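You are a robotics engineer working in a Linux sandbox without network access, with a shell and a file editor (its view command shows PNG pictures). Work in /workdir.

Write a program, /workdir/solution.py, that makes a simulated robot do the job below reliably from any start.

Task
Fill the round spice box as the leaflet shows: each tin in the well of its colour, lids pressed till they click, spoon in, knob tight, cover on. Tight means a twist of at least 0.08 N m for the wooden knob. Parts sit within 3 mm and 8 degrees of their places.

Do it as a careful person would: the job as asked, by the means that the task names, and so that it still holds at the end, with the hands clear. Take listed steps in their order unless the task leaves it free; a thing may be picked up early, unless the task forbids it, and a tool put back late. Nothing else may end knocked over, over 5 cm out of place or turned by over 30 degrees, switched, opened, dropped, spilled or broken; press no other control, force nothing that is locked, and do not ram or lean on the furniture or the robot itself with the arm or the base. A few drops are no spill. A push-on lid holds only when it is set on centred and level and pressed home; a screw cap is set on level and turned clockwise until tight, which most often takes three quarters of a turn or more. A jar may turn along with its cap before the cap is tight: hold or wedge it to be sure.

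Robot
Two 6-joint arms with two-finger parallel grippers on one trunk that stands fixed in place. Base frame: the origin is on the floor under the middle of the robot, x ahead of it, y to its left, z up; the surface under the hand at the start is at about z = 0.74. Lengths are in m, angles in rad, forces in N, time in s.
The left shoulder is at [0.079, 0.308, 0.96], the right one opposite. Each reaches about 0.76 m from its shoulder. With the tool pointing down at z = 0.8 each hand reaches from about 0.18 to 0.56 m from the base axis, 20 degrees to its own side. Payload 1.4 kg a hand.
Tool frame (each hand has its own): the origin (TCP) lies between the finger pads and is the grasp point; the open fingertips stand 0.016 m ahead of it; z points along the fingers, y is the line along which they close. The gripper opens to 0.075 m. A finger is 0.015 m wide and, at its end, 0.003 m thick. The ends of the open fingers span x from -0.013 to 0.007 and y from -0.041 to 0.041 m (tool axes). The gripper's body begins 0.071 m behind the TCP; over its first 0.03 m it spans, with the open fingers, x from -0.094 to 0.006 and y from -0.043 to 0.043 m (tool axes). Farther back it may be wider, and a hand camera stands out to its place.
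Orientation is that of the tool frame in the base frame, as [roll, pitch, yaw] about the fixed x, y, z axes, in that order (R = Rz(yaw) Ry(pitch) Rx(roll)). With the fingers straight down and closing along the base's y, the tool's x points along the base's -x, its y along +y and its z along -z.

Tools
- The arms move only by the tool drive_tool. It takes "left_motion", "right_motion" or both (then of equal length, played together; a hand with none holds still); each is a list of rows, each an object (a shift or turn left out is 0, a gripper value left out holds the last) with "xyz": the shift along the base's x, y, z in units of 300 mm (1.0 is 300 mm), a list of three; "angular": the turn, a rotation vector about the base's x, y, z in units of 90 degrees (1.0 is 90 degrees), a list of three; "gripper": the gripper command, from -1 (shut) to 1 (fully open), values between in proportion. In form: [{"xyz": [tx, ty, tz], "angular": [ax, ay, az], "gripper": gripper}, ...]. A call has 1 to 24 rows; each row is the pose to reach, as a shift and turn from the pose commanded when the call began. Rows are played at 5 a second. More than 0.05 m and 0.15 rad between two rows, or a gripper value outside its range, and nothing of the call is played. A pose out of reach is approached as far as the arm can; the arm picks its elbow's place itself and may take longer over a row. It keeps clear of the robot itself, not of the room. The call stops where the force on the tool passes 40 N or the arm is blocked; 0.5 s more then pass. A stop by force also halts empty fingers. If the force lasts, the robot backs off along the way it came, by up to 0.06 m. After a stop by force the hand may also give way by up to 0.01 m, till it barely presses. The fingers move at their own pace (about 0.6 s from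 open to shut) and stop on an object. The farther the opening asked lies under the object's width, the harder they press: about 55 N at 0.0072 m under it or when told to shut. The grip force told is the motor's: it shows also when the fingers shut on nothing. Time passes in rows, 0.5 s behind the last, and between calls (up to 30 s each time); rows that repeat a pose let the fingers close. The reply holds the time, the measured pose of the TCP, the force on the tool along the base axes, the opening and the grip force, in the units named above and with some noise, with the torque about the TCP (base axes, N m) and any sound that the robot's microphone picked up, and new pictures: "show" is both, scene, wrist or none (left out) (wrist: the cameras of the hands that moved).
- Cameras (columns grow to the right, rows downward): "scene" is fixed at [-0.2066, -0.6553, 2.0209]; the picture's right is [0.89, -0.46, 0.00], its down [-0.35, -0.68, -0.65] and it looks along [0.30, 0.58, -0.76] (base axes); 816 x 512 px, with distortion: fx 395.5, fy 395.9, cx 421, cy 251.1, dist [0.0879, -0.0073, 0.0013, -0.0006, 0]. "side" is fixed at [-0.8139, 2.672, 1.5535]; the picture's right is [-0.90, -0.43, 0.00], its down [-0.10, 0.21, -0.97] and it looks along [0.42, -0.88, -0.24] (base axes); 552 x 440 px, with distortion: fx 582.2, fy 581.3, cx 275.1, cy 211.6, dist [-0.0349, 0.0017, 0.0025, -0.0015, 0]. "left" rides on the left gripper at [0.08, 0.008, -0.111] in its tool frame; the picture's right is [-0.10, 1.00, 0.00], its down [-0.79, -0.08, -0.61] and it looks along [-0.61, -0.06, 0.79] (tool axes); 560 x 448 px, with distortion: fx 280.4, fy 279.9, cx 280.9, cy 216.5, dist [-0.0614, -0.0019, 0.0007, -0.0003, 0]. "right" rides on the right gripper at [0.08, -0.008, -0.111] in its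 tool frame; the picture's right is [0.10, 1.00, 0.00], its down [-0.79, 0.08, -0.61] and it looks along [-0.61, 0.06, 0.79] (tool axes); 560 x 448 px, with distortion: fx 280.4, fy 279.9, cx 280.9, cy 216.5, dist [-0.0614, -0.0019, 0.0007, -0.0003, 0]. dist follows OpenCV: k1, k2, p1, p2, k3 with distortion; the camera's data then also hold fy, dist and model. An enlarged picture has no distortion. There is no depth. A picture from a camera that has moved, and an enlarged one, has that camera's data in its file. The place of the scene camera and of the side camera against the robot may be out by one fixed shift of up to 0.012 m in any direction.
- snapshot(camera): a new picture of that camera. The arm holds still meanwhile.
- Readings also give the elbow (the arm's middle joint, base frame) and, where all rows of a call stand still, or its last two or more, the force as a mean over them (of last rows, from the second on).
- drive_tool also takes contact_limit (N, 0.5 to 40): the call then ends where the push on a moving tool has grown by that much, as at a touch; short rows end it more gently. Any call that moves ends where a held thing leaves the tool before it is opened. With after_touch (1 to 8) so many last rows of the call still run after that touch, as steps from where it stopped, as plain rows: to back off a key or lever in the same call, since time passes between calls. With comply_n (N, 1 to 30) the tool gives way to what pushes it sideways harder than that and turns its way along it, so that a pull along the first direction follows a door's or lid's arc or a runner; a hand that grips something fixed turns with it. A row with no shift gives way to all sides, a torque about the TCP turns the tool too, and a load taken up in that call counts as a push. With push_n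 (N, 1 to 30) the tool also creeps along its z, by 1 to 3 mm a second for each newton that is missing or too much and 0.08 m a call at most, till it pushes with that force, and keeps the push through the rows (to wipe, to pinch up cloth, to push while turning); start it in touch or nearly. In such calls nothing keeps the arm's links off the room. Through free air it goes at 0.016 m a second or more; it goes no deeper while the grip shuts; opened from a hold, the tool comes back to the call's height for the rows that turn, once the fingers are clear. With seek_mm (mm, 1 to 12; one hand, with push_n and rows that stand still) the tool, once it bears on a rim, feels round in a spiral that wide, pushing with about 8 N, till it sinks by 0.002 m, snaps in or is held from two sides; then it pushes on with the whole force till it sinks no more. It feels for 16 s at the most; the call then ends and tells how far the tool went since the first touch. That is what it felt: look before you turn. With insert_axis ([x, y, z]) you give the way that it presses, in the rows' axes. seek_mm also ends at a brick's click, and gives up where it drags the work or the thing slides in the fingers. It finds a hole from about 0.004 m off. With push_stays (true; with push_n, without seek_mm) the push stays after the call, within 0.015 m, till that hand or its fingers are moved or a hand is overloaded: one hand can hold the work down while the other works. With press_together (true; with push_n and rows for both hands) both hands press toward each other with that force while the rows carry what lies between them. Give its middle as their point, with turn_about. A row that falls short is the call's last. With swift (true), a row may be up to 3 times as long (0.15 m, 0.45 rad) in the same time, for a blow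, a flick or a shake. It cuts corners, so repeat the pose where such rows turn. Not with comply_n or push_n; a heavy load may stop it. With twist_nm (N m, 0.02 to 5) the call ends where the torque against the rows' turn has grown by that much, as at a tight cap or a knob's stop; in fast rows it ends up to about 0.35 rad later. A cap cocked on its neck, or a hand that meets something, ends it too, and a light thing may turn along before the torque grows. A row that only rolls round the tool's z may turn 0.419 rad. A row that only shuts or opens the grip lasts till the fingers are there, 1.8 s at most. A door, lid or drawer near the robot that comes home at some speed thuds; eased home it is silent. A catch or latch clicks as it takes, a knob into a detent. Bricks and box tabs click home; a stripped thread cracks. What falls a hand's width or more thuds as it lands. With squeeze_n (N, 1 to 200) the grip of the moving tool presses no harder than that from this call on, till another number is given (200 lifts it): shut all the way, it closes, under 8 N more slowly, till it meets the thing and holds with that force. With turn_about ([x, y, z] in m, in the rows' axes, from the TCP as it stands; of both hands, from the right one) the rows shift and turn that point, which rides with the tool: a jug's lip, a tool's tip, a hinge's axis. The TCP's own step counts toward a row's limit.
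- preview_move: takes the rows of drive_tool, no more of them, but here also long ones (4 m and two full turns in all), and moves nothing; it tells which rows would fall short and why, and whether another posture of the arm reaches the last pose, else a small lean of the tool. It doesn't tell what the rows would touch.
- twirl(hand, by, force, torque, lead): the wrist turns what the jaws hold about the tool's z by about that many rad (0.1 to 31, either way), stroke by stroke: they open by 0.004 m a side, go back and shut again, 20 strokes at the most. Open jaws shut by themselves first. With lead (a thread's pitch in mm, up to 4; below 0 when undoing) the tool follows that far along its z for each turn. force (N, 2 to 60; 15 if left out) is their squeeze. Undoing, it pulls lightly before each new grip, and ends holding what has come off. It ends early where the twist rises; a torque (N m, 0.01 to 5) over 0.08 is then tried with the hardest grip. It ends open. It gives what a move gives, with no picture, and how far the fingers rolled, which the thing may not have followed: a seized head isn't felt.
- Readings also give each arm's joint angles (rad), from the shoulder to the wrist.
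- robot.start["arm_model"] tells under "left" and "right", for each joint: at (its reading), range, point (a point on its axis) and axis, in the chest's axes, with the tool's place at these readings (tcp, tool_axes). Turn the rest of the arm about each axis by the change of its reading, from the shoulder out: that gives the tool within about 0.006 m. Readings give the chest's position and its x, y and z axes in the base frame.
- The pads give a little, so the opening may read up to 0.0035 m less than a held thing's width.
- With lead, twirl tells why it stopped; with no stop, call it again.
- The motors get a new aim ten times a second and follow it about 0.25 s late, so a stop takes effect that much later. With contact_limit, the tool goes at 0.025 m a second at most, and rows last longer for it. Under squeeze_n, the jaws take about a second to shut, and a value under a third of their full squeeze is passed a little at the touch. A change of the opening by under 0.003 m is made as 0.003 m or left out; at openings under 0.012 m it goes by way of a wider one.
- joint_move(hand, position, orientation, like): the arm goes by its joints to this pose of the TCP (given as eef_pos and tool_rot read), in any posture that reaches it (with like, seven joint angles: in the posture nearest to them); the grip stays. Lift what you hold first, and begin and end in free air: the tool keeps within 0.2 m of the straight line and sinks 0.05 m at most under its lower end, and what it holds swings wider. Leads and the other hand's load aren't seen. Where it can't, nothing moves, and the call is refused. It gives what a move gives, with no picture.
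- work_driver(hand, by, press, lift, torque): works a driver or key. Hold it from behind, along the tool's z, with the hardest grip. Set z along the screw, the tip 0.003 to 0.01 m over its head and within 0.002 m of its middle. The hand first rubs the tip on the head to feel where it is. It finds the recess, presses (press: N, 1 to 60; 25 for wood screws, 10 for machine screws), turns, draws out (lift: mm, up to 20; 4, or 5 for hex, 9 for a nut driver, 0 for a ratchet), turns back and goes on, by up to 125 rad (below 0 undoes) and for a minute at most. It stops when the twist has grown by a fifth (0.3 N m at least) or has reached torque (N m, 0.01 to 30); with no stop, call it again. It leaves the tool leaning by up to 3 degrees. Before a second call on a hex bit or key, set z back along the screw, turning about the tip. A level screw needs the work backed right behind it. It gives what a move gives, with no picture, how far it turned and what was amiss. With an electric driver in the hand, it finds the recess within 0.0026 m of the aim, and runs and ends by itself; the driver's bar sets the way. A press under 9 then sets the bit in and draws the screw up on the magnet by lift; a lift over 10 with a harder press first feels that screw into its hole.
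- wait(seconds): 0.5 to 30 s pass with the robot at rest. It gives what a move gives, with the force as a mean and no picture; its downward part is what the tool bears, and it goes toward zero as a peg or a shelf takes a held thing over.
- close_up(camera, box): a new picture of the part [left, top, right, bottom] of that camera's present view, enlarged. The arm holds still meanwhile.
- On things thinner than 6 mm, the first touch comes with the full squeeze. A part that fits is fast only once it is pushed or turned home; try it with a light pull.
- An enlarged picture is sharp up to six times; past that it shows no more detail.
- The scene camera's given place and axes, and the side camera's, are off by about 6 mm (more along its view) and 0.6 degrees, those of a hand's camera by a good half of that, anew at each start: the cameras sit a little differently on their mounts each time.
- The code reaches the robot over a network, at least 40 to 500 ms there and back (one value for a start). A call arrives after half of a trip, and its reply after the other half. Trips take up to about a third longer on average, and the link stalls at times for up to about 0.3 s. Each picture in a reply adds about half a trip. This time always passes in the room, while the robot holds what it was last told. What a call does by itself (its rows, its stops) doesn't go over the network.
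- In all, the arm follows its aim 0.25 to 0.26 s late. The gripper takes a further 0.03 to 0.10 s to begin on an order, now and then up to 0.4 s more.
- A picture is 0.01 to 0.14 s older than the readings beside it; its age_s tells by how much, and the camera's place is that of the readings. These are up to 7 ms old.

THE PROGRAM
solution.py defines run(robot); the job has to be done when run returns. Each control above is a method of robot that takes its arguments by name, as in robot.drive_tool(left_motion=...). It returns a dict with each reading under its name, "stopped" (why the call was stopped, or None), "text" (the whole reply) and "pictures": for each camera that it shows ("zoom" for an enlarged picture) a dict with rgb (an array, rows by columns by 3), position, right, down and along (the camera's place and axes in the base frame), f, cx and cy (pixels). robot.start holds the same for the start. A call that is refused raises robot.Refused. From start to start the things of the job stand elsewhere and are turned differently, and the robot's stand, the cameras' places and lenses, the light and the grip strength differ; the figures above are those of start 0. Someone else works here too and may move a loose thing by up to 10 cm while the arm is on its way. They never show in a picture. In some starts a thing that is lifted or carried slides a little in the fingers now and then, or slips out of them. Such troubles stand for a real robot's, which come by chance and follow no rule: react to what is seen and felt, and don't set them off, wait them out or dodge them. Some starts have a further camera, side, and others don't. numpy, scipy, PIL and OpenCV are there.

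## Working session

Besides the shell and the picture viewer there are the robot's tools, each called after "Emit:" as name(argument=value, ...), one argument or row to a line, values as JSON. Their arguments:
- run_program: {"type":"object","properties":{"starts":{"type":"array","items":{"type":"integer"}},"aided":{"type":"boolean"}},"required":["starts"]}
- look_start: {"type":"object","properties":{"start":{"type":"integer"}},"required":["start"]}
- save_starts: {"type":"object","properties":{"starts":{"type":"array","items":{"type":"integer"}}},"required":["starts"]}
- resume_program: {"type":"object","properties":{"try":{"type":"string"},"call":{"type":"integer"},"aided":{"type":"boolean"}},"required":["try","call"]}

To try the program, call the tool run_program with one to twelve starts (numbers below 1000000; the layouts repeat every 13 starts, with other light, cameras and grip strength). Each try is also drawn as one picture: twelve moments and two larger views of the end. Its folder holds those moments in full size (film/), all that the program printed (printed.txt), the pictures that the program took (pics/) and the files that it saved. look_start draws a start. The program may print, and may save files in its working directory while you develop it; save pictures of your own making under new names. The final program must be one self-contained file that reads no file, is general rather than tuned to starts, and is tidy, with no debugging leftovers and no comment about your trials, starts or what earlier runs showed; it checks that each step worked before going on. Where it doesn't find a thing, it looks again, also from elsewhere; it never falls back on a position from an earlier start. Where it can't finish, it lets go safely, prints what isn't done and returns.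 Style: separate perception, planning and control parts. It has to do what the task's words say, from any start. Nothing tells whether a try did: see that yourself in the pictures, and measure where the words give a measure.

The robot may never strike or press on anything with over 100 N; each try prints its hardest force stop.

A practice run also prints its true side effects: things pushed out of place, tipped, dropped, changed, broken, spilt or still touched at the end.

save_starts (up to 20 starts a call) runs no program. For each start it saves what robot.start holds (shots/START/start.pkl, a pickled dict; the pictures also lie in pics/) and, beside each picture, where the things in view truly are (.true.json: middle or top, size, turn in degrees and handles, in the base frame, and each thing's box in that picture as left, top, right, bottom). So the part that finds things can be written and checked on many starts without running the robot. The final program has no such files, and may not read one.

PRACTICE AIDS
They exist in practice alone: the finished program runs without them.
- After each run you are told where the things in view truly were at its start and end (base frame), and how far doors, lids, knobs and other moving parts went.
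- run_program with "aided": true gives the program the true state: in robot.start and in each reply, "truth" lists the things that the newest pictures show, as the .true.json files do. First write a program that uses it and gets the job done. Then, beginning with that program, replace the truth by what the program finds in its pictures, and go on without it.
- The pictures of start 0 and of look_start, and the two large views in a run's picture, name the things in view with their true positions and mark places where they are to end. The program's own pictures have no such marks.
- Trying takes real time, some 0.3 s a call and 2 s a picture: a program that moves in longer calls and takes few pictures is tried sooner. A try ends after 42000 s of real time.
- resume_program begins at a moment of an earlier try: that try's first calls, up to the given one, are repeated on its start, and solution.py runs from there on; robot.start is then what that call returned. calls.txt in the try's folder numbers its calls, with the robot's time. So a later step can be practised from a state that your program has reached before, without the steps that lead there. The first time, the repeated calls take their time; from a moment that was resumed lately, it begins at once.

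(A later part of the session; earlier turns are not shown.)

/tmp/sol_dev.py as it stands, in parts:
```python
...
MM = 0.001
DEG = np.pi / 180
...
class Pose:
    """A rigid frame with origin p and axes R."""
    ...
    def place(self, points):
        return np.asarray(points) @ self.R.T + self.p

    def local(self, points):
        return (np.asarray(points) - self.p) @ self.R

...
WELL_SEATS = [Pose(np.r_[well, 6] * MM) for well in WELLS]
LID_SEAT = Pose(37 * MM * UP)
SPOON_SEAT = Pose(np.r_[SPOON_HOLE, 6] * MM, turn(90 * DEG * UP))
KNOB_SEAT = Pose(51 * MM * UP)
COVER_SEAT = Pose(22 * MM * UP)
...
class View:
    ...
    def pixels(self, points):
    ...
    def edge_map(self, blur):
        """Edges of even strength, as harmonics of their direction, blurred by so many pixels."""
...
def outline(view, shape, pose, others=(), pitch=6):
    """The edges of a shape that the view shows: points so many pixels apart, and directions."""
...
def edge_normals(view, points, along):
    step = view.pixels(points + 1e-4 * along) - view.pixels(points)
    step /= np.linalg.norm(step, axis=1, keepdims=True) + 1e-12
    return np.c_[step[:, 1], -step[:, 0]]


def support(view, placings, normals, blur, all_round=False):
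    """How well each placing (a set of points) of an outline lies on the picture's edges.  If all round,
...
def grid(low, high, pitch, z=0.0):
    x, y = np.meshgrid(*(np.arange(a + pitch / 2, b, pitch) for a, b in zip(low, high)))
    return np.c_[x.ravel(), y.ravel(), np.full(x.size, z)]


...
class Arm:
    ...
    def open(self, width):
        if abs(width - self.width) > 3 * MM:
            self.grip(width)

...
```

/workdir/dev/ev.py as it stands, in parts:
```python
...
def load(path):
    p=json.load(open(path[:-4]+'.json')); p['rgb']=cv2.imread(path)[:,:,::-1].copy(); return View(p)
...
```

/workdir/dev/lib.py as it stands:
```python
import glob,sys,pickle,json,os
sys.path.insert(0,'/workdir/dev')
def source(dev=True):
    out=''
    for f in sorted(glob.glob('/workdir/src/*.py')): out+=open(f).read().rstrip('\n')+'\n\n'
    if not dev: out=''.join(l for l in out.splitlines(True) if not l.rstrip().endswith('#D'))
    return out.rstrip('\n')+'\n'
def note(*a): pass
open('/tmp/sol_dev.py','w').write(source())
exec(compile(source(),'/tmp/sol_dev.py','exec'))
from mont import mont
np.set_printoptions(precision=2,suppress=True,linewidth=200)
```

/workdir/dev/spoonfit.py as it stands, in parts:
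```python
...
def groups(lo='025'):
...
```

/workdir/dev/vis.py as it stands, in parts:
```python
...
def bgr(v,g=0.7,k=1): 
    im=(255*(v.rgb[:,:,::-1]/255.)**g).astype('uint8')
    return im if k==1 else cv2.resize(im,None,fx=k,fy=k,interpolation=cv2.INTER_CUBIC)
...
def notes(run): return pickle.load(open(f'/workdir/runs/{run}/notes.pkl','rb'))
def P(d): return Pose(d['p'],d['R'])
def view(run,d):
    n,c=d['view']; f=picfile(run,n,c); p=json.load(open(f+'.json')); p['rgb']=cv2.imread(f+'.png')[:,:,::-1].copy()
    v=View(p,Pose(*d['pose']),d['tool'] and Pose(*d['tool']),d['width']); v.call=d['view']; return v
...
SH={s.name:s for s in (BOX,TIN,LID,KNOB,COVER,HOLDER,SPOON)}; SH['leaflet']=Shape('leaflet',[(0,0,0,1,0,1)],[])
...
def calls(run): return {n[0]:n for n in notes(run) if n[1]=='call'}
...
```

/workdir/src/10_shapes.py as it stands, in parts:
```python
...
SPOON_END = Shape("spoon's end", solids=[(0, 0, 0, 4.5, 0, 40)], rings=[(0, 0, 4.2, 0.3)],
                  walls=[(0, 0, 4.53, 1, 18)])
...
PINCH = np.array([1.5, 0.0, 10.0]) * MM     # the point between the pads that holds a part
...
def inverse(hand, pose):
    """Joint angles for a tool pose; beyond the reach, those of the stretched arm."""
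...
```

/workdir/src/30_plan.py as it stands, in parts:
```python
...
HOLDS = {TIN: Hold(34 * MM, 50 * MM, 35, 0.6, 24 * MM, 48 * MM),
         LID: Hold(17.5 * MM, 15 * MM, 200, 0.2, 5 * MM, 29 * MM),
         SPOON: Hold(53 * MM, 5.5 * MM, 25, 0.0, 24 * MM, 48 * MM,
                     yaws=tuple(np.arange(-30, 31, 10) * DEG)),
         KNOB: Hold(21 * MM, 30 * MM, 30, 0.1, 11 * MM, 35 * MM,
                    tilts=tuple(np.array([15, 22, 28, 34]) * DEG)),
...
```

View /workdir/v/a.png

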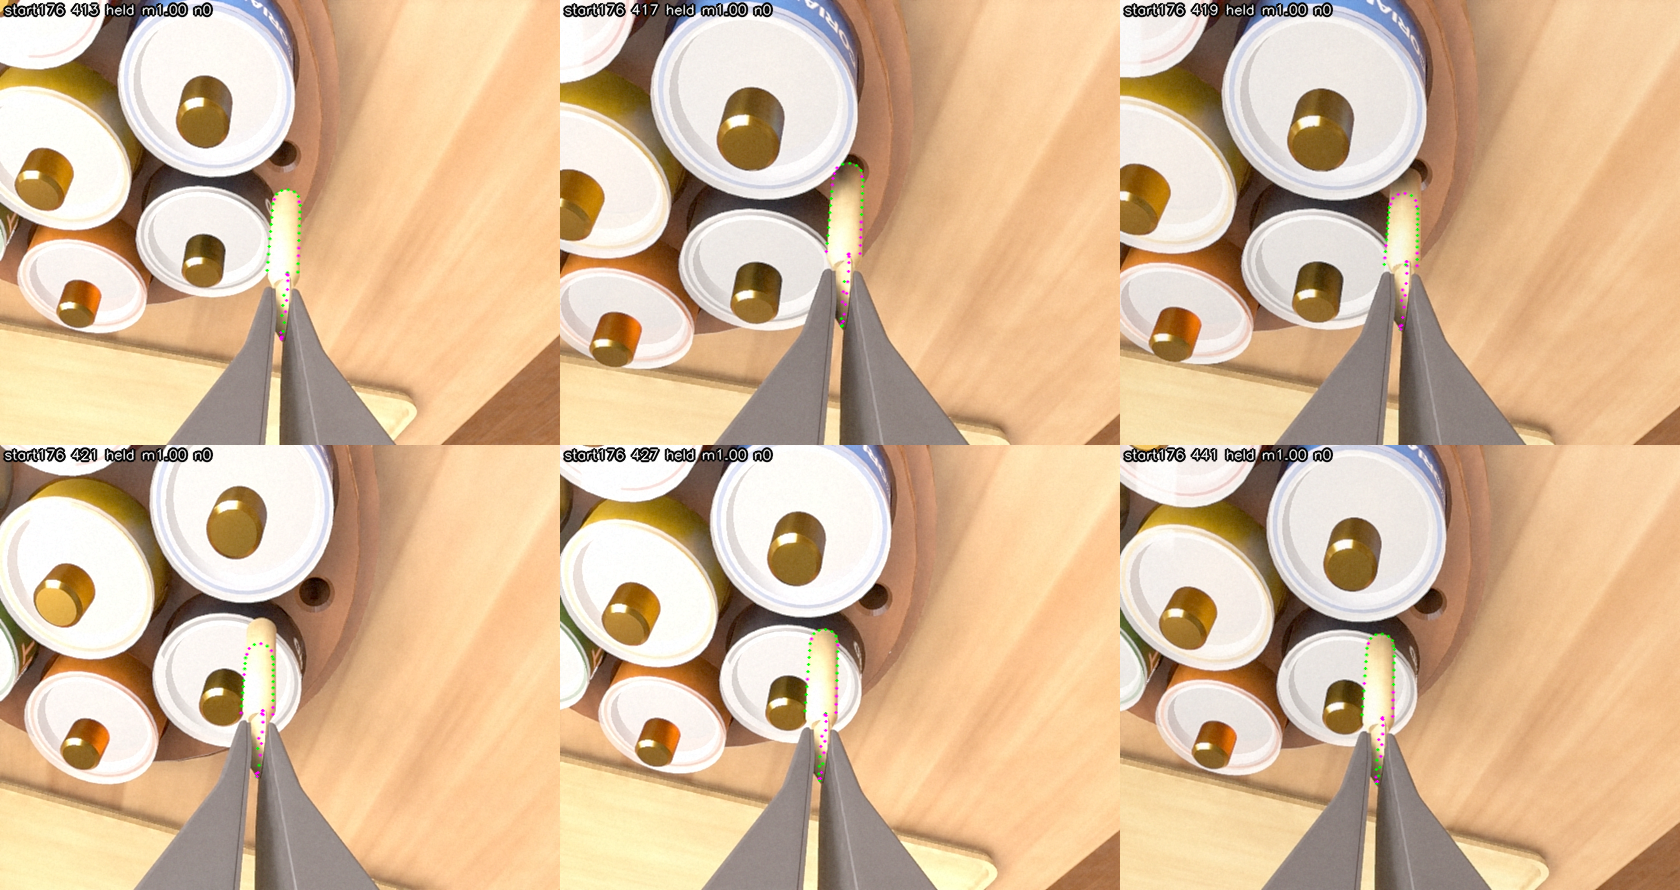

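```bash
cd /workdir && cat src/40_arm.py; cat > /tmp/a.py <<'E'
import sys; sys.path.insert(0,'/workdir/dev')
from vis import *
np.set_printoptions(precision=1,suppress=True,linewidth=220)
run='035_start176'; C=calls(run)
for n in notes(run):
    if not 410<n[0]<476: continue
    if n[1]=='held': h=n
    if n[1]=='base':
        seat=P(n[4])@SPOON_SEAT; r=C[n[0]-1][4]
        print(n[0],'foot-seat',(h[4]['p']-seat.p)/MM,'force',r['right_contact_force'],'w',r['right_gripper_width'],'tool lean %.0f'%(Pose(*h[2]['tool']).lean/DEG))
E
python /tmp/a.py
```

```text
# ======================================================================================
# Control
# ======================================================================================

STIFFNESS = np.array([80.0, 80.0, 80.0, 10.0, 10.0, 10.0])      # N m per rad
FRICTION = np.array([0.33, 1.22, 0.88, 0.82, 0.7, 0.68]) * DEG  # how far a joint trails its aim
DROOP = np.array([0.0, 0.1, 0.27, 0.0, 0.0, 0.0]) * DEG
JOG_START = np.array([0.66, 2.1, 1.32, 1.0, 1.05, 1.0]) * DEG   # the least jerk that moves a joint
JOG_GAIN = np.array([0.3, 0.64, 0.55, 0.45, 0.47, 0.5])         # its step for a further jerk
JOG_DOUBT = np.array([0.1, 0.1, 0.22, 0.1, 0.12, 0.12]) * DEG
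STILL = np.array([0.03, 0.03, 0.03, 0.06, 0.08, 0.2]) * DEG     # steps too small to be made


def read_pose(readings, hand):
    return Pose(readings[f"{hand}_eef_pos"],
                Rotation.from_euler("xyz", readings[f"{hand}_tool_rot"]).as_matrix())


def camera_pose(picture):
    axes = np.array([picture["right"], picture["down"], picture["along"]]).T
    return Pose(picture["position"], Rotation.from_matrix(axes).as_matrix())


class Arm:
    """One arm with its camera.  Poses are true ones: readings with the joints' offsets.

    The joints are soft and stick, so each is aimed past its goal by what its friction takes."""

    def __init__(self, robot, hand):
        self.robot, self.hand = robot, hand
        self.readings = robot.start
        self.optics = robot.start["pictures"][hand]
        self.mount = self.finger_mount = self.find_mount()
        self.load, self.in_hand = None, Pose()
        self.motors = inverse(hand, read_pose(robot.start, hand))
        self.offsets, self.ways = np.zeros((2, 6))
        self.learned = np.zeros((2, 6))
        self.jerks = np.array([JOG_START, JOG_START])
        self.aim = None
        self.heard = ""

    @property
    def joints(self):
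        return self.motors + self.offsets

    @property
    def pose(self):
        return forward(self.hand, self.joints)

    @property
    def weight(self):
        return 0.0 if self.load is None else HOLDS[self.load.shape].weight

    @property
    def width(self):
        return self.readings[f"{self.hand}_gripper_width"]

    @property
    def twist(self):
        """The torque that is felt against a clockwise turn, with the joints' friction."""
        return self.readings[f"{self.hand}_moment"][2]

    @property
    def is_empty(self):
        return self.width < 1.5 * MM

    # ---- pictures

    def view_of(self, picture):
        return View(picture, self.pose @ self.mount, self.pose, self.width)

    def find_mount(self):
        """The camera's pose on the gripper, corrected by where it sees the open fingers."""
        mount = read_pose(self.readings, self.hand).inverse() @ camera_pose(self.optics)
        fit = fit_fingers(View(self.optics, mount), self.width)
        return fit.pose.inverse() @ mount if fit.match > 0.6 else mount

    @cached_property
    def lookouts(self):
        """Poses high above the counter, each with how surely it shows the places."""
        poses = [stance(self.hand, course * DEG, radius)
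                 for course in range(-50, 51, 10) for radius in (0.19, 0.26, 0.34, 0.42)]
        return {pose: clarity(View(self.optics, pose @ self.mount, pose)) for pose in poses}

    def look(self):
        return self.view_of(self.robot.snapshot(camera=self.hand)["pictures"][self.hand])

    def look_at(self, points, margin=8 * MM):
        """An enlarged picture of the part of the view that holds these points."""
        whole = self.view_of(self.optics)
        pixels = np.clip(whole.pixels(points), 0, whole.size)
        border = margin * whole.scale(np.mean(points, 0))
        share = np.max((np.ptp(pixels, axis=0) + 2 * border) / whole.size)
        if share > 0.9:
            return self.look()
        size = max(share, 1 / 6) * whole.size
        corner = np.clip((pixels.min(0) + pixels.max(0) - size) / 2, 0, whole.size - size)
        reply = self.robot.close_up(camera=self.hand, box=[int(v) for v in (*corner, *(corner + size))])
        return self.view_of(reply["pictures"]["zoom"])

    # ---- calls

    def absorb(self, reply):
        self.readings, self.motors = reply, inverse(self.hand, read_pose(reply, self.hand))
        self.heard += str(reply.get("heard", ""))

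    def take_over(self):
        """Makes the present pose the commanded one, when the command is no longer known."""
        self.aim, self.ways = self.motors.copy(), np.zeros(6)
        pose = forward(self.hand, self.aim)
        self.absorb(self.robot.joint_move(
            hand=self.hand, position=pose.p.tolist(),
            orientation=Rotation.from_matrix(pose.R).as_euler("xyz").tolist(),
            like=list(self.readings[f"{self.hand}_joint angles"])))

    def send(self, aims, **options):
        """Plays joint aims, one a row."""
        for first in range(0, len(aims), 24):
            origin = forward(self.hand, self.aim)
            poses = [forward(self.hand, aim) for aim in aims[first:first + 24]]
            rows = [{"xyz": ((pose.p - origin.p) / 0.3).tolist(),
                     "angular": (turn_of(pose.R @ origin.R.T) / (np.pi / 2)).tolist()}
                    for pose in poses]
            reply = self.robot.drive_tool(**{f"{self.hand}_motion": rows}, **options)
            self.aim = aims[first:first + 24][-1].copy()
            self.absorb(reply)
            if reply["stopped"] or "out of reach" in reply["text"]:
                note("stopped", self.hand, reply["stopped"], reply["text"])  #D
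                self.aim = None
                raise Trouble(f"the {self.hand} arm stopped: {reply['stopped'] or 'out of reach'}")

    def paced(self, aims, speed):
        """Rows that go through joint aims, gently from and to rest, at no more than the speed."""
        poses = [forward(self.hand, aim) for aim in aims]
        rows = np.cumsum([0] + [max(np.linalg.norm(b.p - a.p) / min(speed / 5, 0.045),
                                    np.linalg.norm(turn_of(b.R @ a.R.T)) / min(speed, 0.135), 1e-6)
                                for a, b in zip(poses, poses[1:])])
        pace = np.ones(math.ceil(rows[-1]) + (2 if rows[-1] > 1.5 else 0))
        pace[[0, -1]] = 0.4
        marks = np.cumsum(pace) / pace.sum() * rows[-1]
        return list(np.array([np.interp(marks, rows, joint) for joint in np.transpose(aims)]).T)

    def grip(self, width, squeeze=200):
        if self.aim is None:
            self.take_over()
        rows = [{"gripper": float(np.clip(2 * width / OPEN - 1, -1, 1))}] * 2
        self.absorb(self.robot.drive_tool(**{f"{self.hand}_motion": rows}, squeeze_n=squeeze))

    def open(self, width):
        if abs(width - self.width) > 3 * MM:
            self.grip(width)

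    # ---- moves

    def give(self, motors, force, point=None):
        """How far a force at a point of the tool bends the joints."""
        point = forward(self.hand, motors).p if point is None else point
        return force @ jacobian(self.hand, motors, point)[:3] / STIFFNESS

    def lead(self, motors, ways):
        """How far the aims have to lie from the joints to move them those ways."""
        reach = apart(forward(self.hand, motors).p, ARM_BASE[self.hand])
        friction = FRICTION + np.eye(6)[1] * 2.5 * DEG * (reach - 0.4)
        return (ways * friction - DROOP + self.give(motors, self.weight * UP)
                + np.where(ways > 0, self.learned[1], self.learned[0]))

    def follow(self, legs, speed, free=True, force=0.0, **options):
        """Moves along legs of poses, bearing down with a force.  In free air, it learns the friction
        from where it ends."""
        if self.aim is None:
            self.take_over()
        motors, ways, aim, run, rows = self.motors, self.ways, self.aim, np.zeros(6), []
        for leg in legs:
            aims = [aim]
            for joints in steadied([inverse(self.hand, pose) for pose in leg[1:]]):
                step = joints - self.offsets - motors
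                step *= np.abs(step) > STILL
                run = np.where(step * ways < 0, 0, run) + np.abs(step)
                motors, ways = motors + step, np.where(step, np.sign(step), ways)
                aim = np.where(step, motors + self.lead(motors, ways), aim)
                aims.append(aim + self.give(motors, -force * UP))
            rows += self.paced(aims, speed) + aims[-1:]
        self.send(rows, **options)
        self.ways = ways
        note("follow", self.hand, (self.joints - inverse(self.hand, legs[-1][-1])) / DEG, ways, run / DEG, (self.pose.p - legs[-1][-1].p) / MM)  #D
        if free:
            self.learn(run > 0.6 * DEG)

    def learn(self, slid):
        surprise = self.aim - self.motors - self.lead(self.motors, self.ways)
        for joint in np.flatnonzero(slid & (np.abs(surprise) < 1.2 * DEG)):
            self.learned[int(self.ways[joint] > 0), joint] += 0.25 * surprise[joint]

    def move(self, goal, speed=0.06, free=True):
        self.follow([line(self.pose, goal)], speed, free)

    def correct(self, goal, point, tolerance, dipping=False):
        """One small correction toward a goal, for a point of the tool.  Tells whether none was needed.

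        tolerance: in place, in lean and in yaw.  If dipping, a dip is to do the rest of the way."""
        pose, weights = self.pose, 1 / np.array(tolerance)[[0, 0, 0, 1, 1, 2]]
        error = np.r_[goal.place(point) - pose.place(point), turn_of(goal.R @ pose.R.T)]
        effect = jacobian(self.hand, self.joints, pose.place(point))
        if dipping:
            swing = effect[:, 1] / effect[2, 1]
            error, effect = error - swing * error[2], effect - np.outer(swing, effect[2])
        note("correct", self.hand, error / np.repeat([MM, DEG], 3))  #D
        free = np.minimum(self.motors - JOINT_LOW, JOINT_HIGH - self.motors) > JOINT_RESERVE / 2
        step = best_steps(weights[:, None] * effect, weights * error, np.where(free, JOG_DOUBT, np.inf))
        if np.linalg.norm(weights * error) < 1 or not step.any():
            return True
        self.jog(step * min(1, 1.5 * DEG / np.abs(step[:5]).max(initial=1e-6)))
        return False

    def settle(self, goal, point, tolerance, rounds=4):
        for _ in range(rounds):
            if self.correct(goal, point, tolerance):
                break

    def jog(self, step):
        """Small steps of the joints.  A steady pull would make them jump, so each gets a jerk."""
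        ways = np.sign(step)
        side = (ways > 0).astype(int), np.arange(6)
        before, rest = self.motors, self.aim - self.ways * FRICTION
        jerk = ways * self.jerks[side] + step / JOG_GAIN
        self.send([rest, rest + jerk, rest + step, rest + step], swift=True)
        short = ways * (before + step - self.motors)
        note("jog", self.hand, step / DEG, (self.motors - before) / DEG, jerk / DEG)  #D
        self.jerks[side] += np.clip(0.4 * short / JOG_GAIN, -0.4 * DEG, 0.3 * DEG)
        self.ways = np.zeros(6)

    def resting_aim(self):
        return self.motors - DROOP + self.give(self.motors, self.weight * UP)

    def bear(self, force=0.0, point=PINCH):
        """Takes the strain out of the joints, and bears down on a point of the tool with a force."""
        if self.aim is None:
            self.take_over()
        aim = self.resting_aim() + self.give(self.motors, -force * UP, self.pose.place(point))
        self.send(self.paced([self.aim, aim], 0.08) + [aim] * (2 if force else 1))
        self.ways = np.zeros(6)

    def dip(self, drop):
        """Lowers the tool by the shoulder alone, which is a surer way than by several joints."""
        step = drop / -jacobian(self.hand, self.joints, self.pose.p)[2, 1]
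        self.follow([[self.pose, forward(self.hand, self.joints + step * np.eye(6)[1])]], 0.03, False)
413 foot-seat [-2.1  1.  47.1] force [8.1, 6.4, 0.7] w 0.0036 tool lean 165
415 foot-seat [ 2.5 -0.5 26.3] force [12.1, 9.2, 0.6] w 0.0036 tool lean 167
417 foot-seat [-0.3 -0.6 26.2] force [-1.6, -1.0, -2.1] w 0.0036 tool lean 166
419 foot-seat [-0.5  9.2 27.4] force [0.5, 0.0, -1.6] w 0.0036 tool lean 166
421 foot-seat [12.7 16.5 44.3] force [1.0, 2.3, 5.7] w 0.0036 tool lean 172
423 foot-seat [14.4  7.5 44.3] force [0.9, 1.4, 5.5] w 0.0036 tool lean 172
425 foot-seat [13.7  6.9 43.4] force [8.2, 8.2, 3.6] w 0.0036 tool lean 165
427 foot-seat [14.   6.9 43.2] force [-6.7, -5.6, 3.8] w 0.0036 tool lean 165
429 foot-seat [13.6  6.9 43.3] force [-8.5, -6.4, 4.1] w 0.0036 tool lean 165
431 foot-seat [13.8  7.  43.9] force [2.0, 0.1, 8.6] w 0.0036 tool lean 165
433 foot-seat [13.9  7.1 43.9] force [6.9, 6.1, 11.1] w 0.0036 tool lean 165
435 foot-seat [14.1  7.2 43.9] force [-1.2, -2.2, 9.4] w 0.0036 tool lean 165
437 foot-seat [14.   7.3 43.8] force [-2.7, -3.5, 8.8] w 0.0036 tool lean 165
439 foot-seat [14.   7.3 43.8] force [-1.4, -2.8, 9.1] w 0.0036 tool lean 165
441 foot-seat [13.8  7.1 43.8] force [3.6, 0.7, 10.6] w 0.0036 tool lean 165
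446 foot-seat [-6.2 -3.  42.2] force [9.5, 7.3, 0.7] w 0.0036 tool lean 167
448 foot-seat [-9.7 -6.9 22.6] force [-5.1, -5.3, 3.8] w 0.0036 tool lean 168
450 foot-seat [ 6.7  2.5 29.6] force [9.7, 7.1, -0.5] w 0.0036 tool lean 166
452 foot-seat [-4.7 -4.9 25.2] force [-3.6, -2.7, -1.3] w 0.0036 tool lean 168
454 foot-seat [ 1.1 10.9 26.8] force [1.0, 1.4, 0.1] w 0.0036 tool lean 166
456 foot-seat [-4.5 -6.8 23.5] force [-1.4, -0.9, 2.2] w 0.0036 tool lean 177
458 foot-seat [-6.4 -7.9 22. ] force [-4.1, -6.3, 2.7] w 0.0036 tool lean 177
460 foot-seat [-2.2  0.8 25.4] force [3.0, 1.3, -2.5] w 0.0036 tool lean 175
462 foot-seat [-1.1 -2.4 25.2] force [2.0, 2.7, -1.3] w 0.0036 tool lean 176
464 foot-seat [ 0.3 -0.4 22. ] force [4.2, 4.8, 0.1] w 0.0036 tool lean 176
466 foot-seat [ -7.8 -10.1  22. ] force [1.3, 0.0, 2.1] w 0.0036 tool lean 178
468 foot-seat [-1.4 -0.5 26. ] force [1.7, 0.8, -3.1] w 0.0036 tool lean 176
470 foot-seat [-0.9 -0.4 25.9] force [0.9, -0.2, -0.6] w 0.0036 tool lean 176
474 foot-seat [-0.1 -0.6 27.6] force [-7.0, -7.4, 0.2] w 0.0036 tool lean 176
```

```bash
cd /workdir && grep -n "SPOON" src/10_shapes.py src/30_plan.py src/45_crew.py; cat > /tmp/a.py <<'E'
import sys; sys.path.insert(0,'/workdir/dev')
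from vis import *
np.set_printoptions(precision=2,suppress=True,linewidth=220)
run='035_start176'
G=[n for n in notes(run) if n[1]=='held' and n[3]['shape']=='spoon']
ih=Pose(*G[0][2]['tool']).inverse()@P(G[0][3])
swings=grid((-4,-14),(4,14),0.2)*DEG
ims=[]
for n in G[:6]:
    v=view(run,n[2])
    points, along = outline(v, SPOON_END, v.tool @ ih, pitch=3)
    placings = points + np.cross(swings[:, None] @ v.tool.R.T, points - v.tool.place(PINCH))
    s=support(v, placings, edge_normals(v, points, along), 1, all_round=True).reshape(140,40)
    print(n[0],len(points),s.max(1).reshape(-1,5).max(1))
    c=v.pixels((v.tool@ih).p).astype(int)
    im=bgr(v,1.0); e=np.clip(np.hypot(v.edge_map(1)[...,0],v.edge_map(1)[...,1])*255,0,255).astype('uint8')
    sl=np.s_[c[1]-30:c[1]+70,c[0]-35:c[0]+35]
    ims.append(np.vstack([cv2.resize(x[sl],None,fx=4,fy=4,interpolation=cv2.INTER_CUBIC) for x in (im,cv2.cvtColor(e,cv2.COLOR_GRAY2BGR))]))
cv2.imwrite('v/a.png',np.hstack(ims))
E
python /tmp/a.py
```

```text
src/10_shapes.py:76:SPOON_HOLE = (-75.5, 0.0)
src/10_shapes.py:81:            (*SPOON_HOLE, 5.5, 12, 0, 29)]
src/10_shapes.py:84:           (*SPOON_HOLE, 5, 28.5), (*SPOON_HOLE, 6.6, 30)]
src/10_shapes.py:116:SPOON = Shape(
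src/10_shapes.py:121:SPOON_END = Shape("spoon's end", solids=[(0, 0, 0, 4.5, 0, 40)], rings=[(0, 0, 4.2, 0.3)],
src/10_shapes.py:132:SPOON_SEAT = Pose(np.r_[SPOON_HOLE, 6] * MM, turn(90 * DEG * UP))
src/30_plan.py:287:         SPOON: Hold(53 * MM, 5.5 * MM, 25, 0.0, 24 * MM, 48 * MM,
413 48 [ 0.66  0.63  0.2  -0.07  0.04  0.04 -0.13 -0.13 -0.01  0.04  0.52  1.04  1.05  0.42 -0.07 -0.08 -0.03  0.05  0.22  0.23  0.19  0.44  0.44  0.31  0.12  0.18  0.18  0.06]
415 51 [ 1.25  1.24  1.2   1.13  0.98  0.8   0.39  0.15  0.15  0.28  0.4   0.54  0.46  0.18  0.16  0.12  0.   -0.03 -0.15 -0.15 -0.09 -0.04 -0.04 -0.13 -0.11 -0.1  -0.08 -0.06]
417 51 [ 1.28  1.28  1.26  1.21  0.86  0.52  0.11  0.14  0.09  0.08  0.58  0.74  0.68  0.19  0.55  0.58  0.45 -0.07 -0.15 -0.18 -0.19 -0.18 -0.21 -0.24 -0.21 -0.27 -0.32 -0.31]
419 51 [ 1.35  1.32  1.31  0.97  0.91  0.74  0.36  0.21  0.24  0.35  0.33  0.46  0.44  0.24  0.23  0.16  0.16  0.08 -0.02 -0.12 -0.14 -0.11 -0.07 -0.05 -0.1  -0.12 -0.12 -0.1 ]
421 51 [ 0.46  0.43  0.33  0.49  0.4   0.24  0.49  0.45  0.35  0.33  0.38  0.99  1.    0.44  0.25  0.25  0.23  0.39  0.5   0.47  0.16  0.25  0.23  0.14  0.1  -0.02 -0.04 -0.04]
423 51 [ 0.07  0.01  0.46  0.62  0.64  0.2   0.09  0.42  0.46  0.25  0.42  0.98  0.98  0.4   0.28  0.29  0.29  0.47  0.5   0.45  0.2   0.26  0.23  0.17  0.1   0.05  0.01 -0.04]
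```

View /workdir/v/a.png

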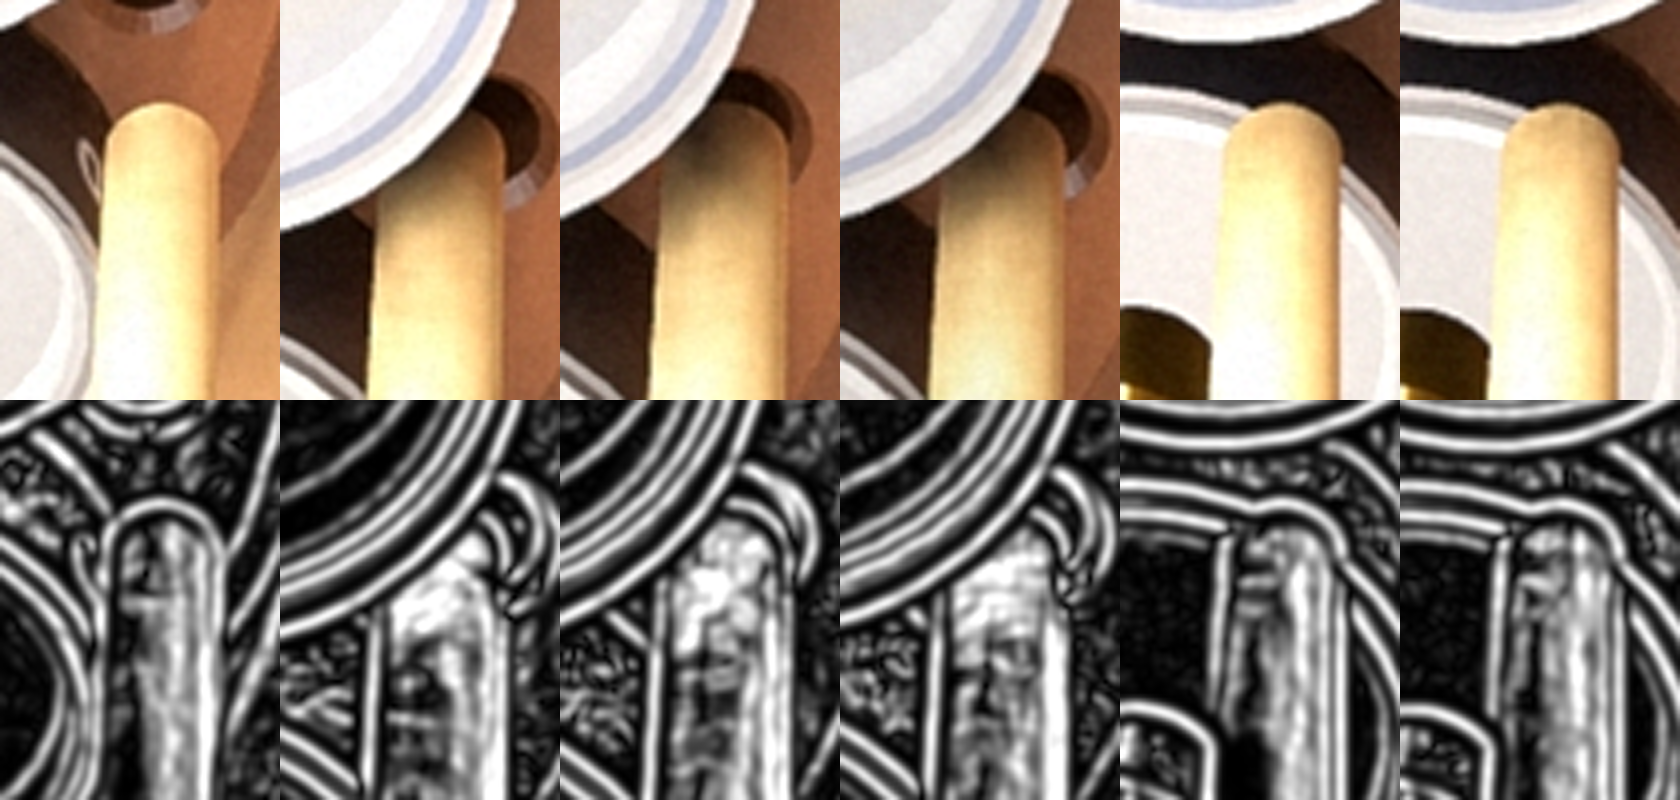

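```bash
cd /workdir && cat > dev/spoonridge.py <<'E'
import sys; sys.path.insert(0,'/workdir/dev')
from spoonfit import *
swings=grid((-4,-14),(4,14),0.2)*DEG
out={}
for run,G in groups('020'):
    try:
        ih=Pose(*G[0][2]['tool']).inverse()@P(G[0][3]); S=[]
        for n in G:
            v=view(run,n[2])
            points, along = outline(v, SPOON_END, v.tool @ ih, pitch=3)
            placings = points + np.cross(swings[:, None] @ v.tool.R.T, points - v.tool.place(PINCH))
            nr=edge_normals(v, points, along)
            S.append([support(v, placings, nr, b, all_round=a).reshape(140,40) for b,a in ((1,True),(2,True),(3,True),(1,False))])
        out[run]=np.array(S)
    except Exception as e: print(run,e)
pickle.dump(out,open('/tmp/spoon_scores.pkl','wb')); print(len(out))
E
time python dev/spoonridge.py
```

```text
picture count differs 0 240
024_start3 402
picture count differs 0 156
024_start4 367
picture count differs 0 161
024_start9 401
54
real	0m18.051s
user	0m34.272s
sys	0m0.846s
```

```bash
cd /workdir && cat > /tmp/a.py <<'E'
import pickle,numpy as np,cv2
np.set_printoptions(precision=1,suppress=True,linewidth=220)
D=pickle.load(open('/tmp/spoon_scores.pkl','rb'))
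y=np.arange(-14+.1,14,.2)[:,None]+np.zeros(40); x=np.arange(-4+.1,4,.2)+np.zeros((140,1))
prior=(x*x+y*y)/400
def variants(S):
    s=S[:,0]
    yield 'plain',s
    for sg in (1,1.5,2.5): yield f'band{sg}',np.array([a-cv2.GaussianBlur(a,(1,0),0,sigmaY=sg/.2,borderType=cv2.BORDER_REPLICATE) for a in s])
    yield 'blur3',s-0.4*S[:,2]
    yield 'blur2',s-0.6*S[:,1]
tot={}
for run,S in D.items():
    row=[]
    V=dict(variants(S))
    ref=np.argmax(V['band1.5'].sum(0)-prior)
    for k,s in V.items():
        c=np.cumsum(s,0)-prior
        e=np.array([y.flat[np.argmax(a)]-y.flat[ref] for a in c]); e1=np.array([y.flat[np.argmax(a-prior)]-y.flat[ref] for a in s])
        far=np.abs(y-y.flat[ref])>2
        margin=min((a[~far].max()-a[far].max())/a[~far].max() for a in c)
        t=tot.setdefault(k,[0,0,0,[]]); t[0]+=(abs(e)>1).sum(); t[1]+=(abs(e1)>1).sum(); t[2]+=len(e); t[3].append(margin)
        if k=='band1.5': print(run,'ref %.1f %.1f'%(x.flat[ref],y.flat[ref]),'peak %.2f..%.2f'%(min(a.max()/(i+1) for i,a in enumerate(c)),max(a.max()/(i+1) for i,a in enumerate(c))),'margin %.2f'%margin) if margin<0.5 or abs(y.flat[ref])>2.5 else 0
for k,t in tot.items(): print(k,t[:3],np.round(np.sort(t[3])[:8]*10,1))
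E
python /tmp/a.py
```

```text
025_start18 ref -1.7 -1.1 peak 0.52..0.68 margin 0.50
025_start19 ref -1.7 -1.1 peak 0.34..0.50 margin 0.39
025_start20 ref -1.9 -2.1 peak 0.32..0.49 margin 0.20
026_start13 ref -1.5 -0.9 peak 0.50..0.56 margin 0.39
028_start107 ref -1.5 -0.7 peak 0.44..0.45 margin 0.31
028_start109 ref -1.7 -3.3 peak 0.39..0.47 margin 0.16
029_start130 ref -1.5 -1.7 peak 0.53..0.57 margin 0.33
029_start134 ref -1.3 -0.3 peak 0.59..0.67 margin 0.39
029_start137 ref -1.9 -1.9 peak 0.40..0.52 margin 0.39
029_start138 ref -1.5 -2.5 peak 0.51..0.61 margin 0.26
032_start143 ref -1.9 -2.1 peak 0.55..0.58 margin 0.29
032_start146 ref -1.1 2.7 peak 0.50..0.51 margin 0.39
032_start147 ref -1.7 -0.9 peak 0.52..0.60 margin 0.32
032_start148 ref -2.3 -2.7 peak 0.34..0.57 margin 0.62
033_start150 ref -1.9 -0.7 peak 0.34..0.50 margin 0.29
033_start151 ref -1.9 -1.7 peak 0.38..0.46 margin 0.27
033_start153 ref -1.5 -1.1 peak 0.42..0.51 margin 0.46
033_start155 ref -1.9 0.9 peak 0.41..0.59 margin 0.32
033_start161 ref -1.3 -2.3 peak 0.25..0.42 margin 0.44
033_start174 ref -2.3 -0.1 peak 0.41..0.46 margin 0.48
034_start156 ref -1.7 -2.9 peak 0.45..0.52 margin 0.14
034_start159 ref -1.9 -1.1 peak 0.46..0.52 margin 0.39
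034_start168 ref -1.7 -1.9 peak 0.56..0.64 margin 0.49
034_start171 ref -1.9 -0.1 peak 0.36..0.59 margin 0.32
035_start177 ref -1.9 -1.1 peak 0.43..0.55 margin 0.46
035_start186 ref -1.5 -2.5 peak 0.56..0.59 margin 0.28
plain [np.int64(1), np.int64(10), 211] [-2.4  1.   1.8  2.7  2.8  2.8  3.2  3.3]
band1 [np.int64(2), np.int64(12), 211] [-1.7 -0.6  0.4  1.2  1.4  1.6  1.7  1.7]
band1.5 [np.int64(0), np.int64(6), 211] [1.4 1.6 2.  2.6 2.7 2.8 2.9 2.9]
band2.5 [np.int64(0), np.int64(4), 211] [3.1 3.1 3.7 3.7 3.7 4.1 4.1 4.1]
blur3 [np.int64(2), np.int64(12), 211] [-1.3 -0.4  0.7  1.5  1.6  1.7  1.8  2. ]
blur2 [np.int64(3), np.int64(15), 211] [-7.1 -0.6  0.1  0.1  0.5  0.5  0.7  1.6]
```

```bash
cd /workdir && cat > /tmp/a.py <<'E'
import sys; sys.path.insert(0,'/workdir/dev')
from vis import *
np.set_printoptions(precision=0,suppress=True,linewidth=220)
SE={'tin':WELL_SEATS,'lid':[s@LID_SEAT for s in WELL_SEATS],'spoon':[SPOON_SEAT],'cover':[COVER_SEAT],'knob':[KNOB_SEAT]}
tot=Counter(); L=Counter()
for run in sorted(os.listdir('runs')):
    if run<'029' or not os.path.exists(f'runs/{run}/notes.pkl') or '176' in run: continue
    seq=[]; h=None
    for n in notes(run):
        if n[1]=='held': h=n
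        if n[1]=='base' and h and h[0]==n[0]:
            k=h[3]['shape']
            d=min(((P(n[4])@s).local(h[4]['p'])/MM for s in SE[k]),key=lambda d:np.hypot(*d[:2])); d[2]-=HOLDS[SH[k]].depth/MM
            seq.append(d); h=None
        if n[1] in('dipped','trouble') and seq:
            tot[k]+=1; L[len(seq)]+=1
            if any(np.hypot(*d[:2])>8 for d in seq[1:]) or len(seq)>10: print(run,n[0],k,*seq)
            elif np.hypot(*seq[0][:2])>8: tot['first']+=1
            seq=[]
print(tot,sorted(L.items()))
E
python /tmp/a.py; sed -n 270,300p src/30_plan.py
```

```text
032_start145 475 spoon [ 1.  2. 21.] [ 8. -4. 13.] [ 3. -2.  7.]
032_start148 174 tin [-3. -5. 25.] [-4. -1. -0.] [ 7. -4.  6.] [-0. -2.  3.] [ 1. -1.  3.]
Counter({'tin': 327, 'lid': 259, 'spoon': 36, 'knob': 34, 'cover': 31, 'first': 15}) [(1, 1), (2, 112), (3, 326), (4, 147), (5, 58), (6, 26), (7, 11), (8, 3), (9, 3)]

@dataclass
class Hold:
    """How a kind of part is gripped and fitted."""
    height: float       # of the pinch over the part's foot
    width: float        # across the pinch
    squeeze: float
    weight: float
    depth: float        # how far the part goes into its seat
    hover: float        # how high over its seat it is brought first
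    lean: float = 2 * DEG   # how level it has to go in
    yaws: tuple = tuple(np.arange(0, 360, 10) * DEG)        # turns about its axis to take it at
    tilts: tuple = tuple(TILTS[np.abs(TILTS) < 35 * DEG])   # tilts to fit it at


HOLDS = {TIN: Hold(34 * MM, 50 * MM, 35, 0.6, 24 * MM, 48 * MM),
         LID: Hold(17.5 * MM, 15 * MM, 200, 0.2, 5 * MM, 29 * MM),
         SPOON: Hold(53 * MM, 5.5 * MM, 25, 0.0, 24 * MM, 48 * MM,
                     yaws=tuple(np.arange(-30, 31, 10) * DEG)),
         KNOB: Hold(21 * MM, 30 * MM, 30, 0.1, 11 * MM, 35 * MM,
                    tilts=tuple(np.array([15, 22, 28, 34]) * DEG)),
         COVER: Hold(72 * MM, 30 * MM, 200, 2.0, 8 * MM, 58 * MM, lean=1.2 * DEG)}


class Grip(NamedTuple):
    """A way to hold a part: the hand, its tilt against the part's axis, and the side it comes from."""
    hand: str
    tilt: float
    side: float = 0.0

    def in_hand(self, shape):
```

```bash
cd /workdir && cat src/45_crew.py
```

```text
class Crew:
    """Both arms, of which one works at a time, and what they have seen."""

    def __init__(self, robot):
        self.arms = {hand: Arm(robot, hand) for hand in ARM_BASE}
        self.scene = Scene()
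        self.parked = set()
        self.visits = Counter()     # to each lookout

    def travel(self, arm, goal, speed=0.25):
        """Takes an arm to a pose by a clear way, once the other is out of the way."""
        for other in self.arms.values():
            if other is not arm:
                self.park(other)
        self.parked.discard(arm)
        self.go(arm, goal, speed)

    def go(self, arm, goal, speed):
        load = None if arm.load is None else arm.in_hand.place(arm.load.shape.skin)
        arm.follow(route(arm.hand, arm.pose, goal, self.scene.obstacles(arm.load), arm.width, load),
                   speed)

    def back_off(self, arm):
        """Lifts a hand clear of what it is at, drawing it in if the arm is too short to go straight up."""
        inward = level(heading(ARM_BASE[arm.hand] - arm.pose.p))
        ways = [arm.pose.moved(35 * MM * UP + drawn * inward) for drawn in (0, 0.01, 0.02)]
        if arm.pose.p[2] < COUNTER + 0.15:
            arm.move(next((pose for pose in ways if joint_room(arm.hand, pose) > -5 * DEG), ways[-1]))

    def holder(self, thing):
        return next((arm for arm in self.arms.values() if arm.load is thing), None)

    def park(self, arm):
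        if arm not in self.parked:
            self.go(arm, stance(arm.hand, 45 * DEG, 0.22), 0.25)
            self.parked.add(arm)
            arm.aim = None      # a stop of the other arm would change it

    def tour(self, arms, doubts, count):
        """Yields an arm and its view from one lookout after another, each chosen to settle most doubts."""
        def worth(arm, pose):
            way = np.linalg.norm(pose.p - arm.pose.p) + 0.5 * (arm in self.parked)
            return doubts @ arm.lookouts[pose] / (1 + way + self.visits[pose])

        for _ in range(count if arms else 0):
            obstacles = self.scene.obstacles()
            arm, pose = max(((arm, pose) for arm in arms for pose in arm.lookouts),
                            key=lambda item: worth(*item) * (obstacles.room(item[1], OPEN) > 25 * MM))
            self.visits[pose] += 1
            arm.open(OPEN)
            self.travel(arm, pose)
            doubts *= 1 - arm.lookouts[pose]
            yield arm, arm.look()

    def calibrate(self):
        """Finds the box, and from it the true joint angles of both arms.  Returns the wells' spices."""
        scene, sightings, views = self.scene, [], []

        def learn(arm, view, fit):
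            if fit.match < 0.5 or fit.count < 150:
                return False
            yaw = scene.box.pose.yaw if sightings else 0.0
            pose = max(sixths(fit.pose), key=lambda pose: np.cos(pose.yaw - yaw))
            pose = fit_shape(view, BOX, pose, leeway(2 * MM, DEG)).pose
            sightings.append((arm.hand, arm.motors, arm.finger_mount @ view.pose.inverse() @ pose))
            views.append((arm.view_of(view.picture), pose))
            errors, pose = solve_offsets(sightings, pose)
            for hand, (offsets, camera_turn) in errors.items():
                self.arms[hand].offsets = offsets
                self.arms[hand].mount = camera_turn @ self.arms[hand].finger_mount
            scene.things, scene.leaflet = [Thing(BOX, pose)], Pose(pose.p + (0.14, 0, 0))
            note("calibrate", view, fit, sightings[-1], errors, pose)  #D
            return True

        scene.floor = COUNTER + 0.08
        for arm in self.arms.values():
            if not any(learn(arm, view, spot_box(view))
                       for _, view in self.tour([arm], nearness((0.4, 0.0)) + 0.02, 10)):
                raise Trouble("the box is not to be seen")
            poses = list(viewpoints(arm.hand, scene.box.pose.p, (0.27, 0.33, 0.4), scene.obstacles(),
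                                    asides=(0, -0.3, 0.3)))
            seen = 0
            for pose in spread_out(arm.hand, poses, 6):
                self.travel(arm, pose)
                view = arm.look_at(scene.box.pose.place(BOX.skin), 15 * MM)
                seen += learn(arm, view, fit_shape(view, BOX, scene.box.pose, leeway(9 * MM, 1.5 * DEG)))
            if seen < 4:
                raise Trouble("the views of the box do not agree")
        sixth = true_sixth(views)
        scene.floor, scene.box.pose = COUNTER, sixths(scene.box.pose)[sixth]
        return name_colours(well_colours([(view, sixths(pose)[sixth]) for view, pose in views]))

    def discover(self, arm, view, shapes=tuple(PARTS), area=SEARCHED):
        """Looks closer at whatever in the view seems to be a part that isn't known yet."""
        scene, tried = self.scene, {False: [], True: []}
        for shape, fallen in product(shapes, tried):
            if fallen and not scene.may_lie(shape):
                continue
            for score, pose in scan(view, shape, rests(shape, fallen), 2 if shape is COVER else 1, area):
                guess = Thing(shape, pose)
                if (score < (0.33 if shape is COVER else 0.38 if scene.may_lie(shape) else 0.42)
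                        or not scene.admits(guess) or scene.explains(guess)
                        or any(apart(guess.middle, point) < 0.012 for point in tried[fallen])
                        or not view.shows(guess.middle + [shape.height / 2 * UP], scene.without())[0]):
                    continue
                tried[fallen].append(guess.middle)
                close = arm.look_at(pose.place(shape.skin), 15 * MM)
                found = identify(close, guess, scene.without(), scene.may_lie(TIN))
                note("discover", close, shape, score, pose, found)  #D
                if found is not None and not scene.explains(found):
                    scene.enter(found)
                if fallen and not scene.may_lie(shape):
                    break

    def search(self, done):
        """Looks the counter over until done() holds.  Tells whether it does."""
        scene, free = self.scene, [arm for arm in self.arms.values() if arm.load is None]
        for arm, view in () if done() else self.tour(free, scene.doubts, 24):
            note("look", view, arm.hand)  #D
            if len(scene.views) < 14:
                scene.views.append(arm.view_of(view.picture))
            self.discover(arm, view)
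            if done():
                break
        return done()

    def survey(self):
        scene = self.scene
        self.search(lambda: len(scene.views) >= 10)
        scene.leaflet = spot_leaflet(scene.views, scene.box.pose)
        scene.things[1:] = filter(scene.admits, scene.things[1:])
        self.search(lambda: all(len(scene.of(shape)) >= count for shape, count in PARTS.items()))
        note("scene", scene.things, scene.leaflet)  #D

    def views_of(self, arm, thing):
        """Yields close views of a thing: from where the arm is, then from elsewhere."""
        points = thing.pose.place(thing.shape.skin)
        yield arm.look_at(points, 40 * MM)
        poses = list(viewpoints(arm.hand, thing.middle, (0.25, 0.29), self.scene.obstacles()))
        for pose in spread_out(arm.hand, poses, 3):
            self.travel(arm, pose)
            yield arm.look_at(points, 40 * MM)

    def inspect(self, arm, thing):
        """Measures a thing from close by, first by what it stands in, and sees what is round it."""
        scene, place, base = self.scene, thing.pose.p, thing.seat or thing
        view = arm.look_at(base.pose.place(base.shape.skin), 45 * MM)
        fit = fit_loose(view, base.shape, base.pose, scene.without(base))
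        note("inspect", view, base, fit)  #D
        if fit.match < (0.48 if base.shape is COVER else SURE):     # glare may hide much of the cover
            scene.lose(base)
            self.discover(arm, arm.look(), area=place[:2] + [[-0.16], [0.16]])
            raise Trouble(f"the {base} is not where it was")
        scene.move(base, fit.pose)
        if thing is not base:
            fit = fit_shape(view, thing.shape, Pose(thing.pose.p, turn(thing.pose.yaw * UP)),
                            leeway(0.8 * MM, np.array([0.4, 0.4, 8]) * DEG), scene.without(thing))
            note("inspect", view, thing, fit)  #D
            thing.pose = fit.pose
        for other in scene.without(thing):
            if other.shape in (TIN, LID) and other.seat is None and apart(other.pose.p, place) < 0.07:
                beside = fit_loose(view, other.shape, other.pose, scene.without(other))
                if beside.match > SURE and beside.count > 60:
                    other.pose = beside.pose
        self.discover(arm, view, (TIN, KNOB, LID), place[:2] + [[-0.08], [0.08]])

    def measure(self, view, base, shift):
        """Measures the box or the cover, with what is fitted to it.  The farther it seems to have moved,
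        the better the fit has to be."""
        scene, skin, fit = self.scene, base.shape.skin, Fit(base.pose)
        for spread in leeway(shift, shift / 0.25), leeway(0.7 * MM, 0.3 * DEG):
            fit = fit_assembly(view, base, scene.fitted(base), fit.pose, spread, scene.apart_from(base))
        note("base", view, base, fit, scene.apart_from(base), scene.fitted(base))  #D
        moved = np.linalg.norm(fit.pose.place(skin) - base.pose.place(skin), axis=1).max()
        if fit.match < 0.34 + 15 * moved or not lies_flat(fit.pose):
            scene.lose(base)
            raise Trouble(f"the {base} is not where it was")
        scene.move(base, fit.pose)

    def relocate(self, base):
        """Finds the box or the cover again, from well above where it was."""
        scene, place = self.scene, np.r_[base.pose.p[:2], COUNTER]
        for arm in sorted(self.arms.values(), key=lambda arm: arm in self.parked):
            poses = list(viewpoints(arm.hand, place, (0.36, 0.42), scene.obstacles(arm.load),
                                    asides=(0,) if arm.load is None else (-0.3, 0.3)))
            for pose in spread_out(arm.hand, poses, 3):
                self.back_off(arm)
                self.travel(arm, pose)
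                if arm.load is not None:
                    scene.move(arm.load, arm.pose @ arm.in_hand)
                view = arm.look()
                fit = spot_moved(view, base, scene.fitted(base), scene.without())
                note("base", view, base, fit, scene.without(), scene.fitted(base))  #D
                if fit.match > 0.5:
                    return scene.move(base, fit.pose)
        raise Trouble(f"the {base} is not to be seen")
```

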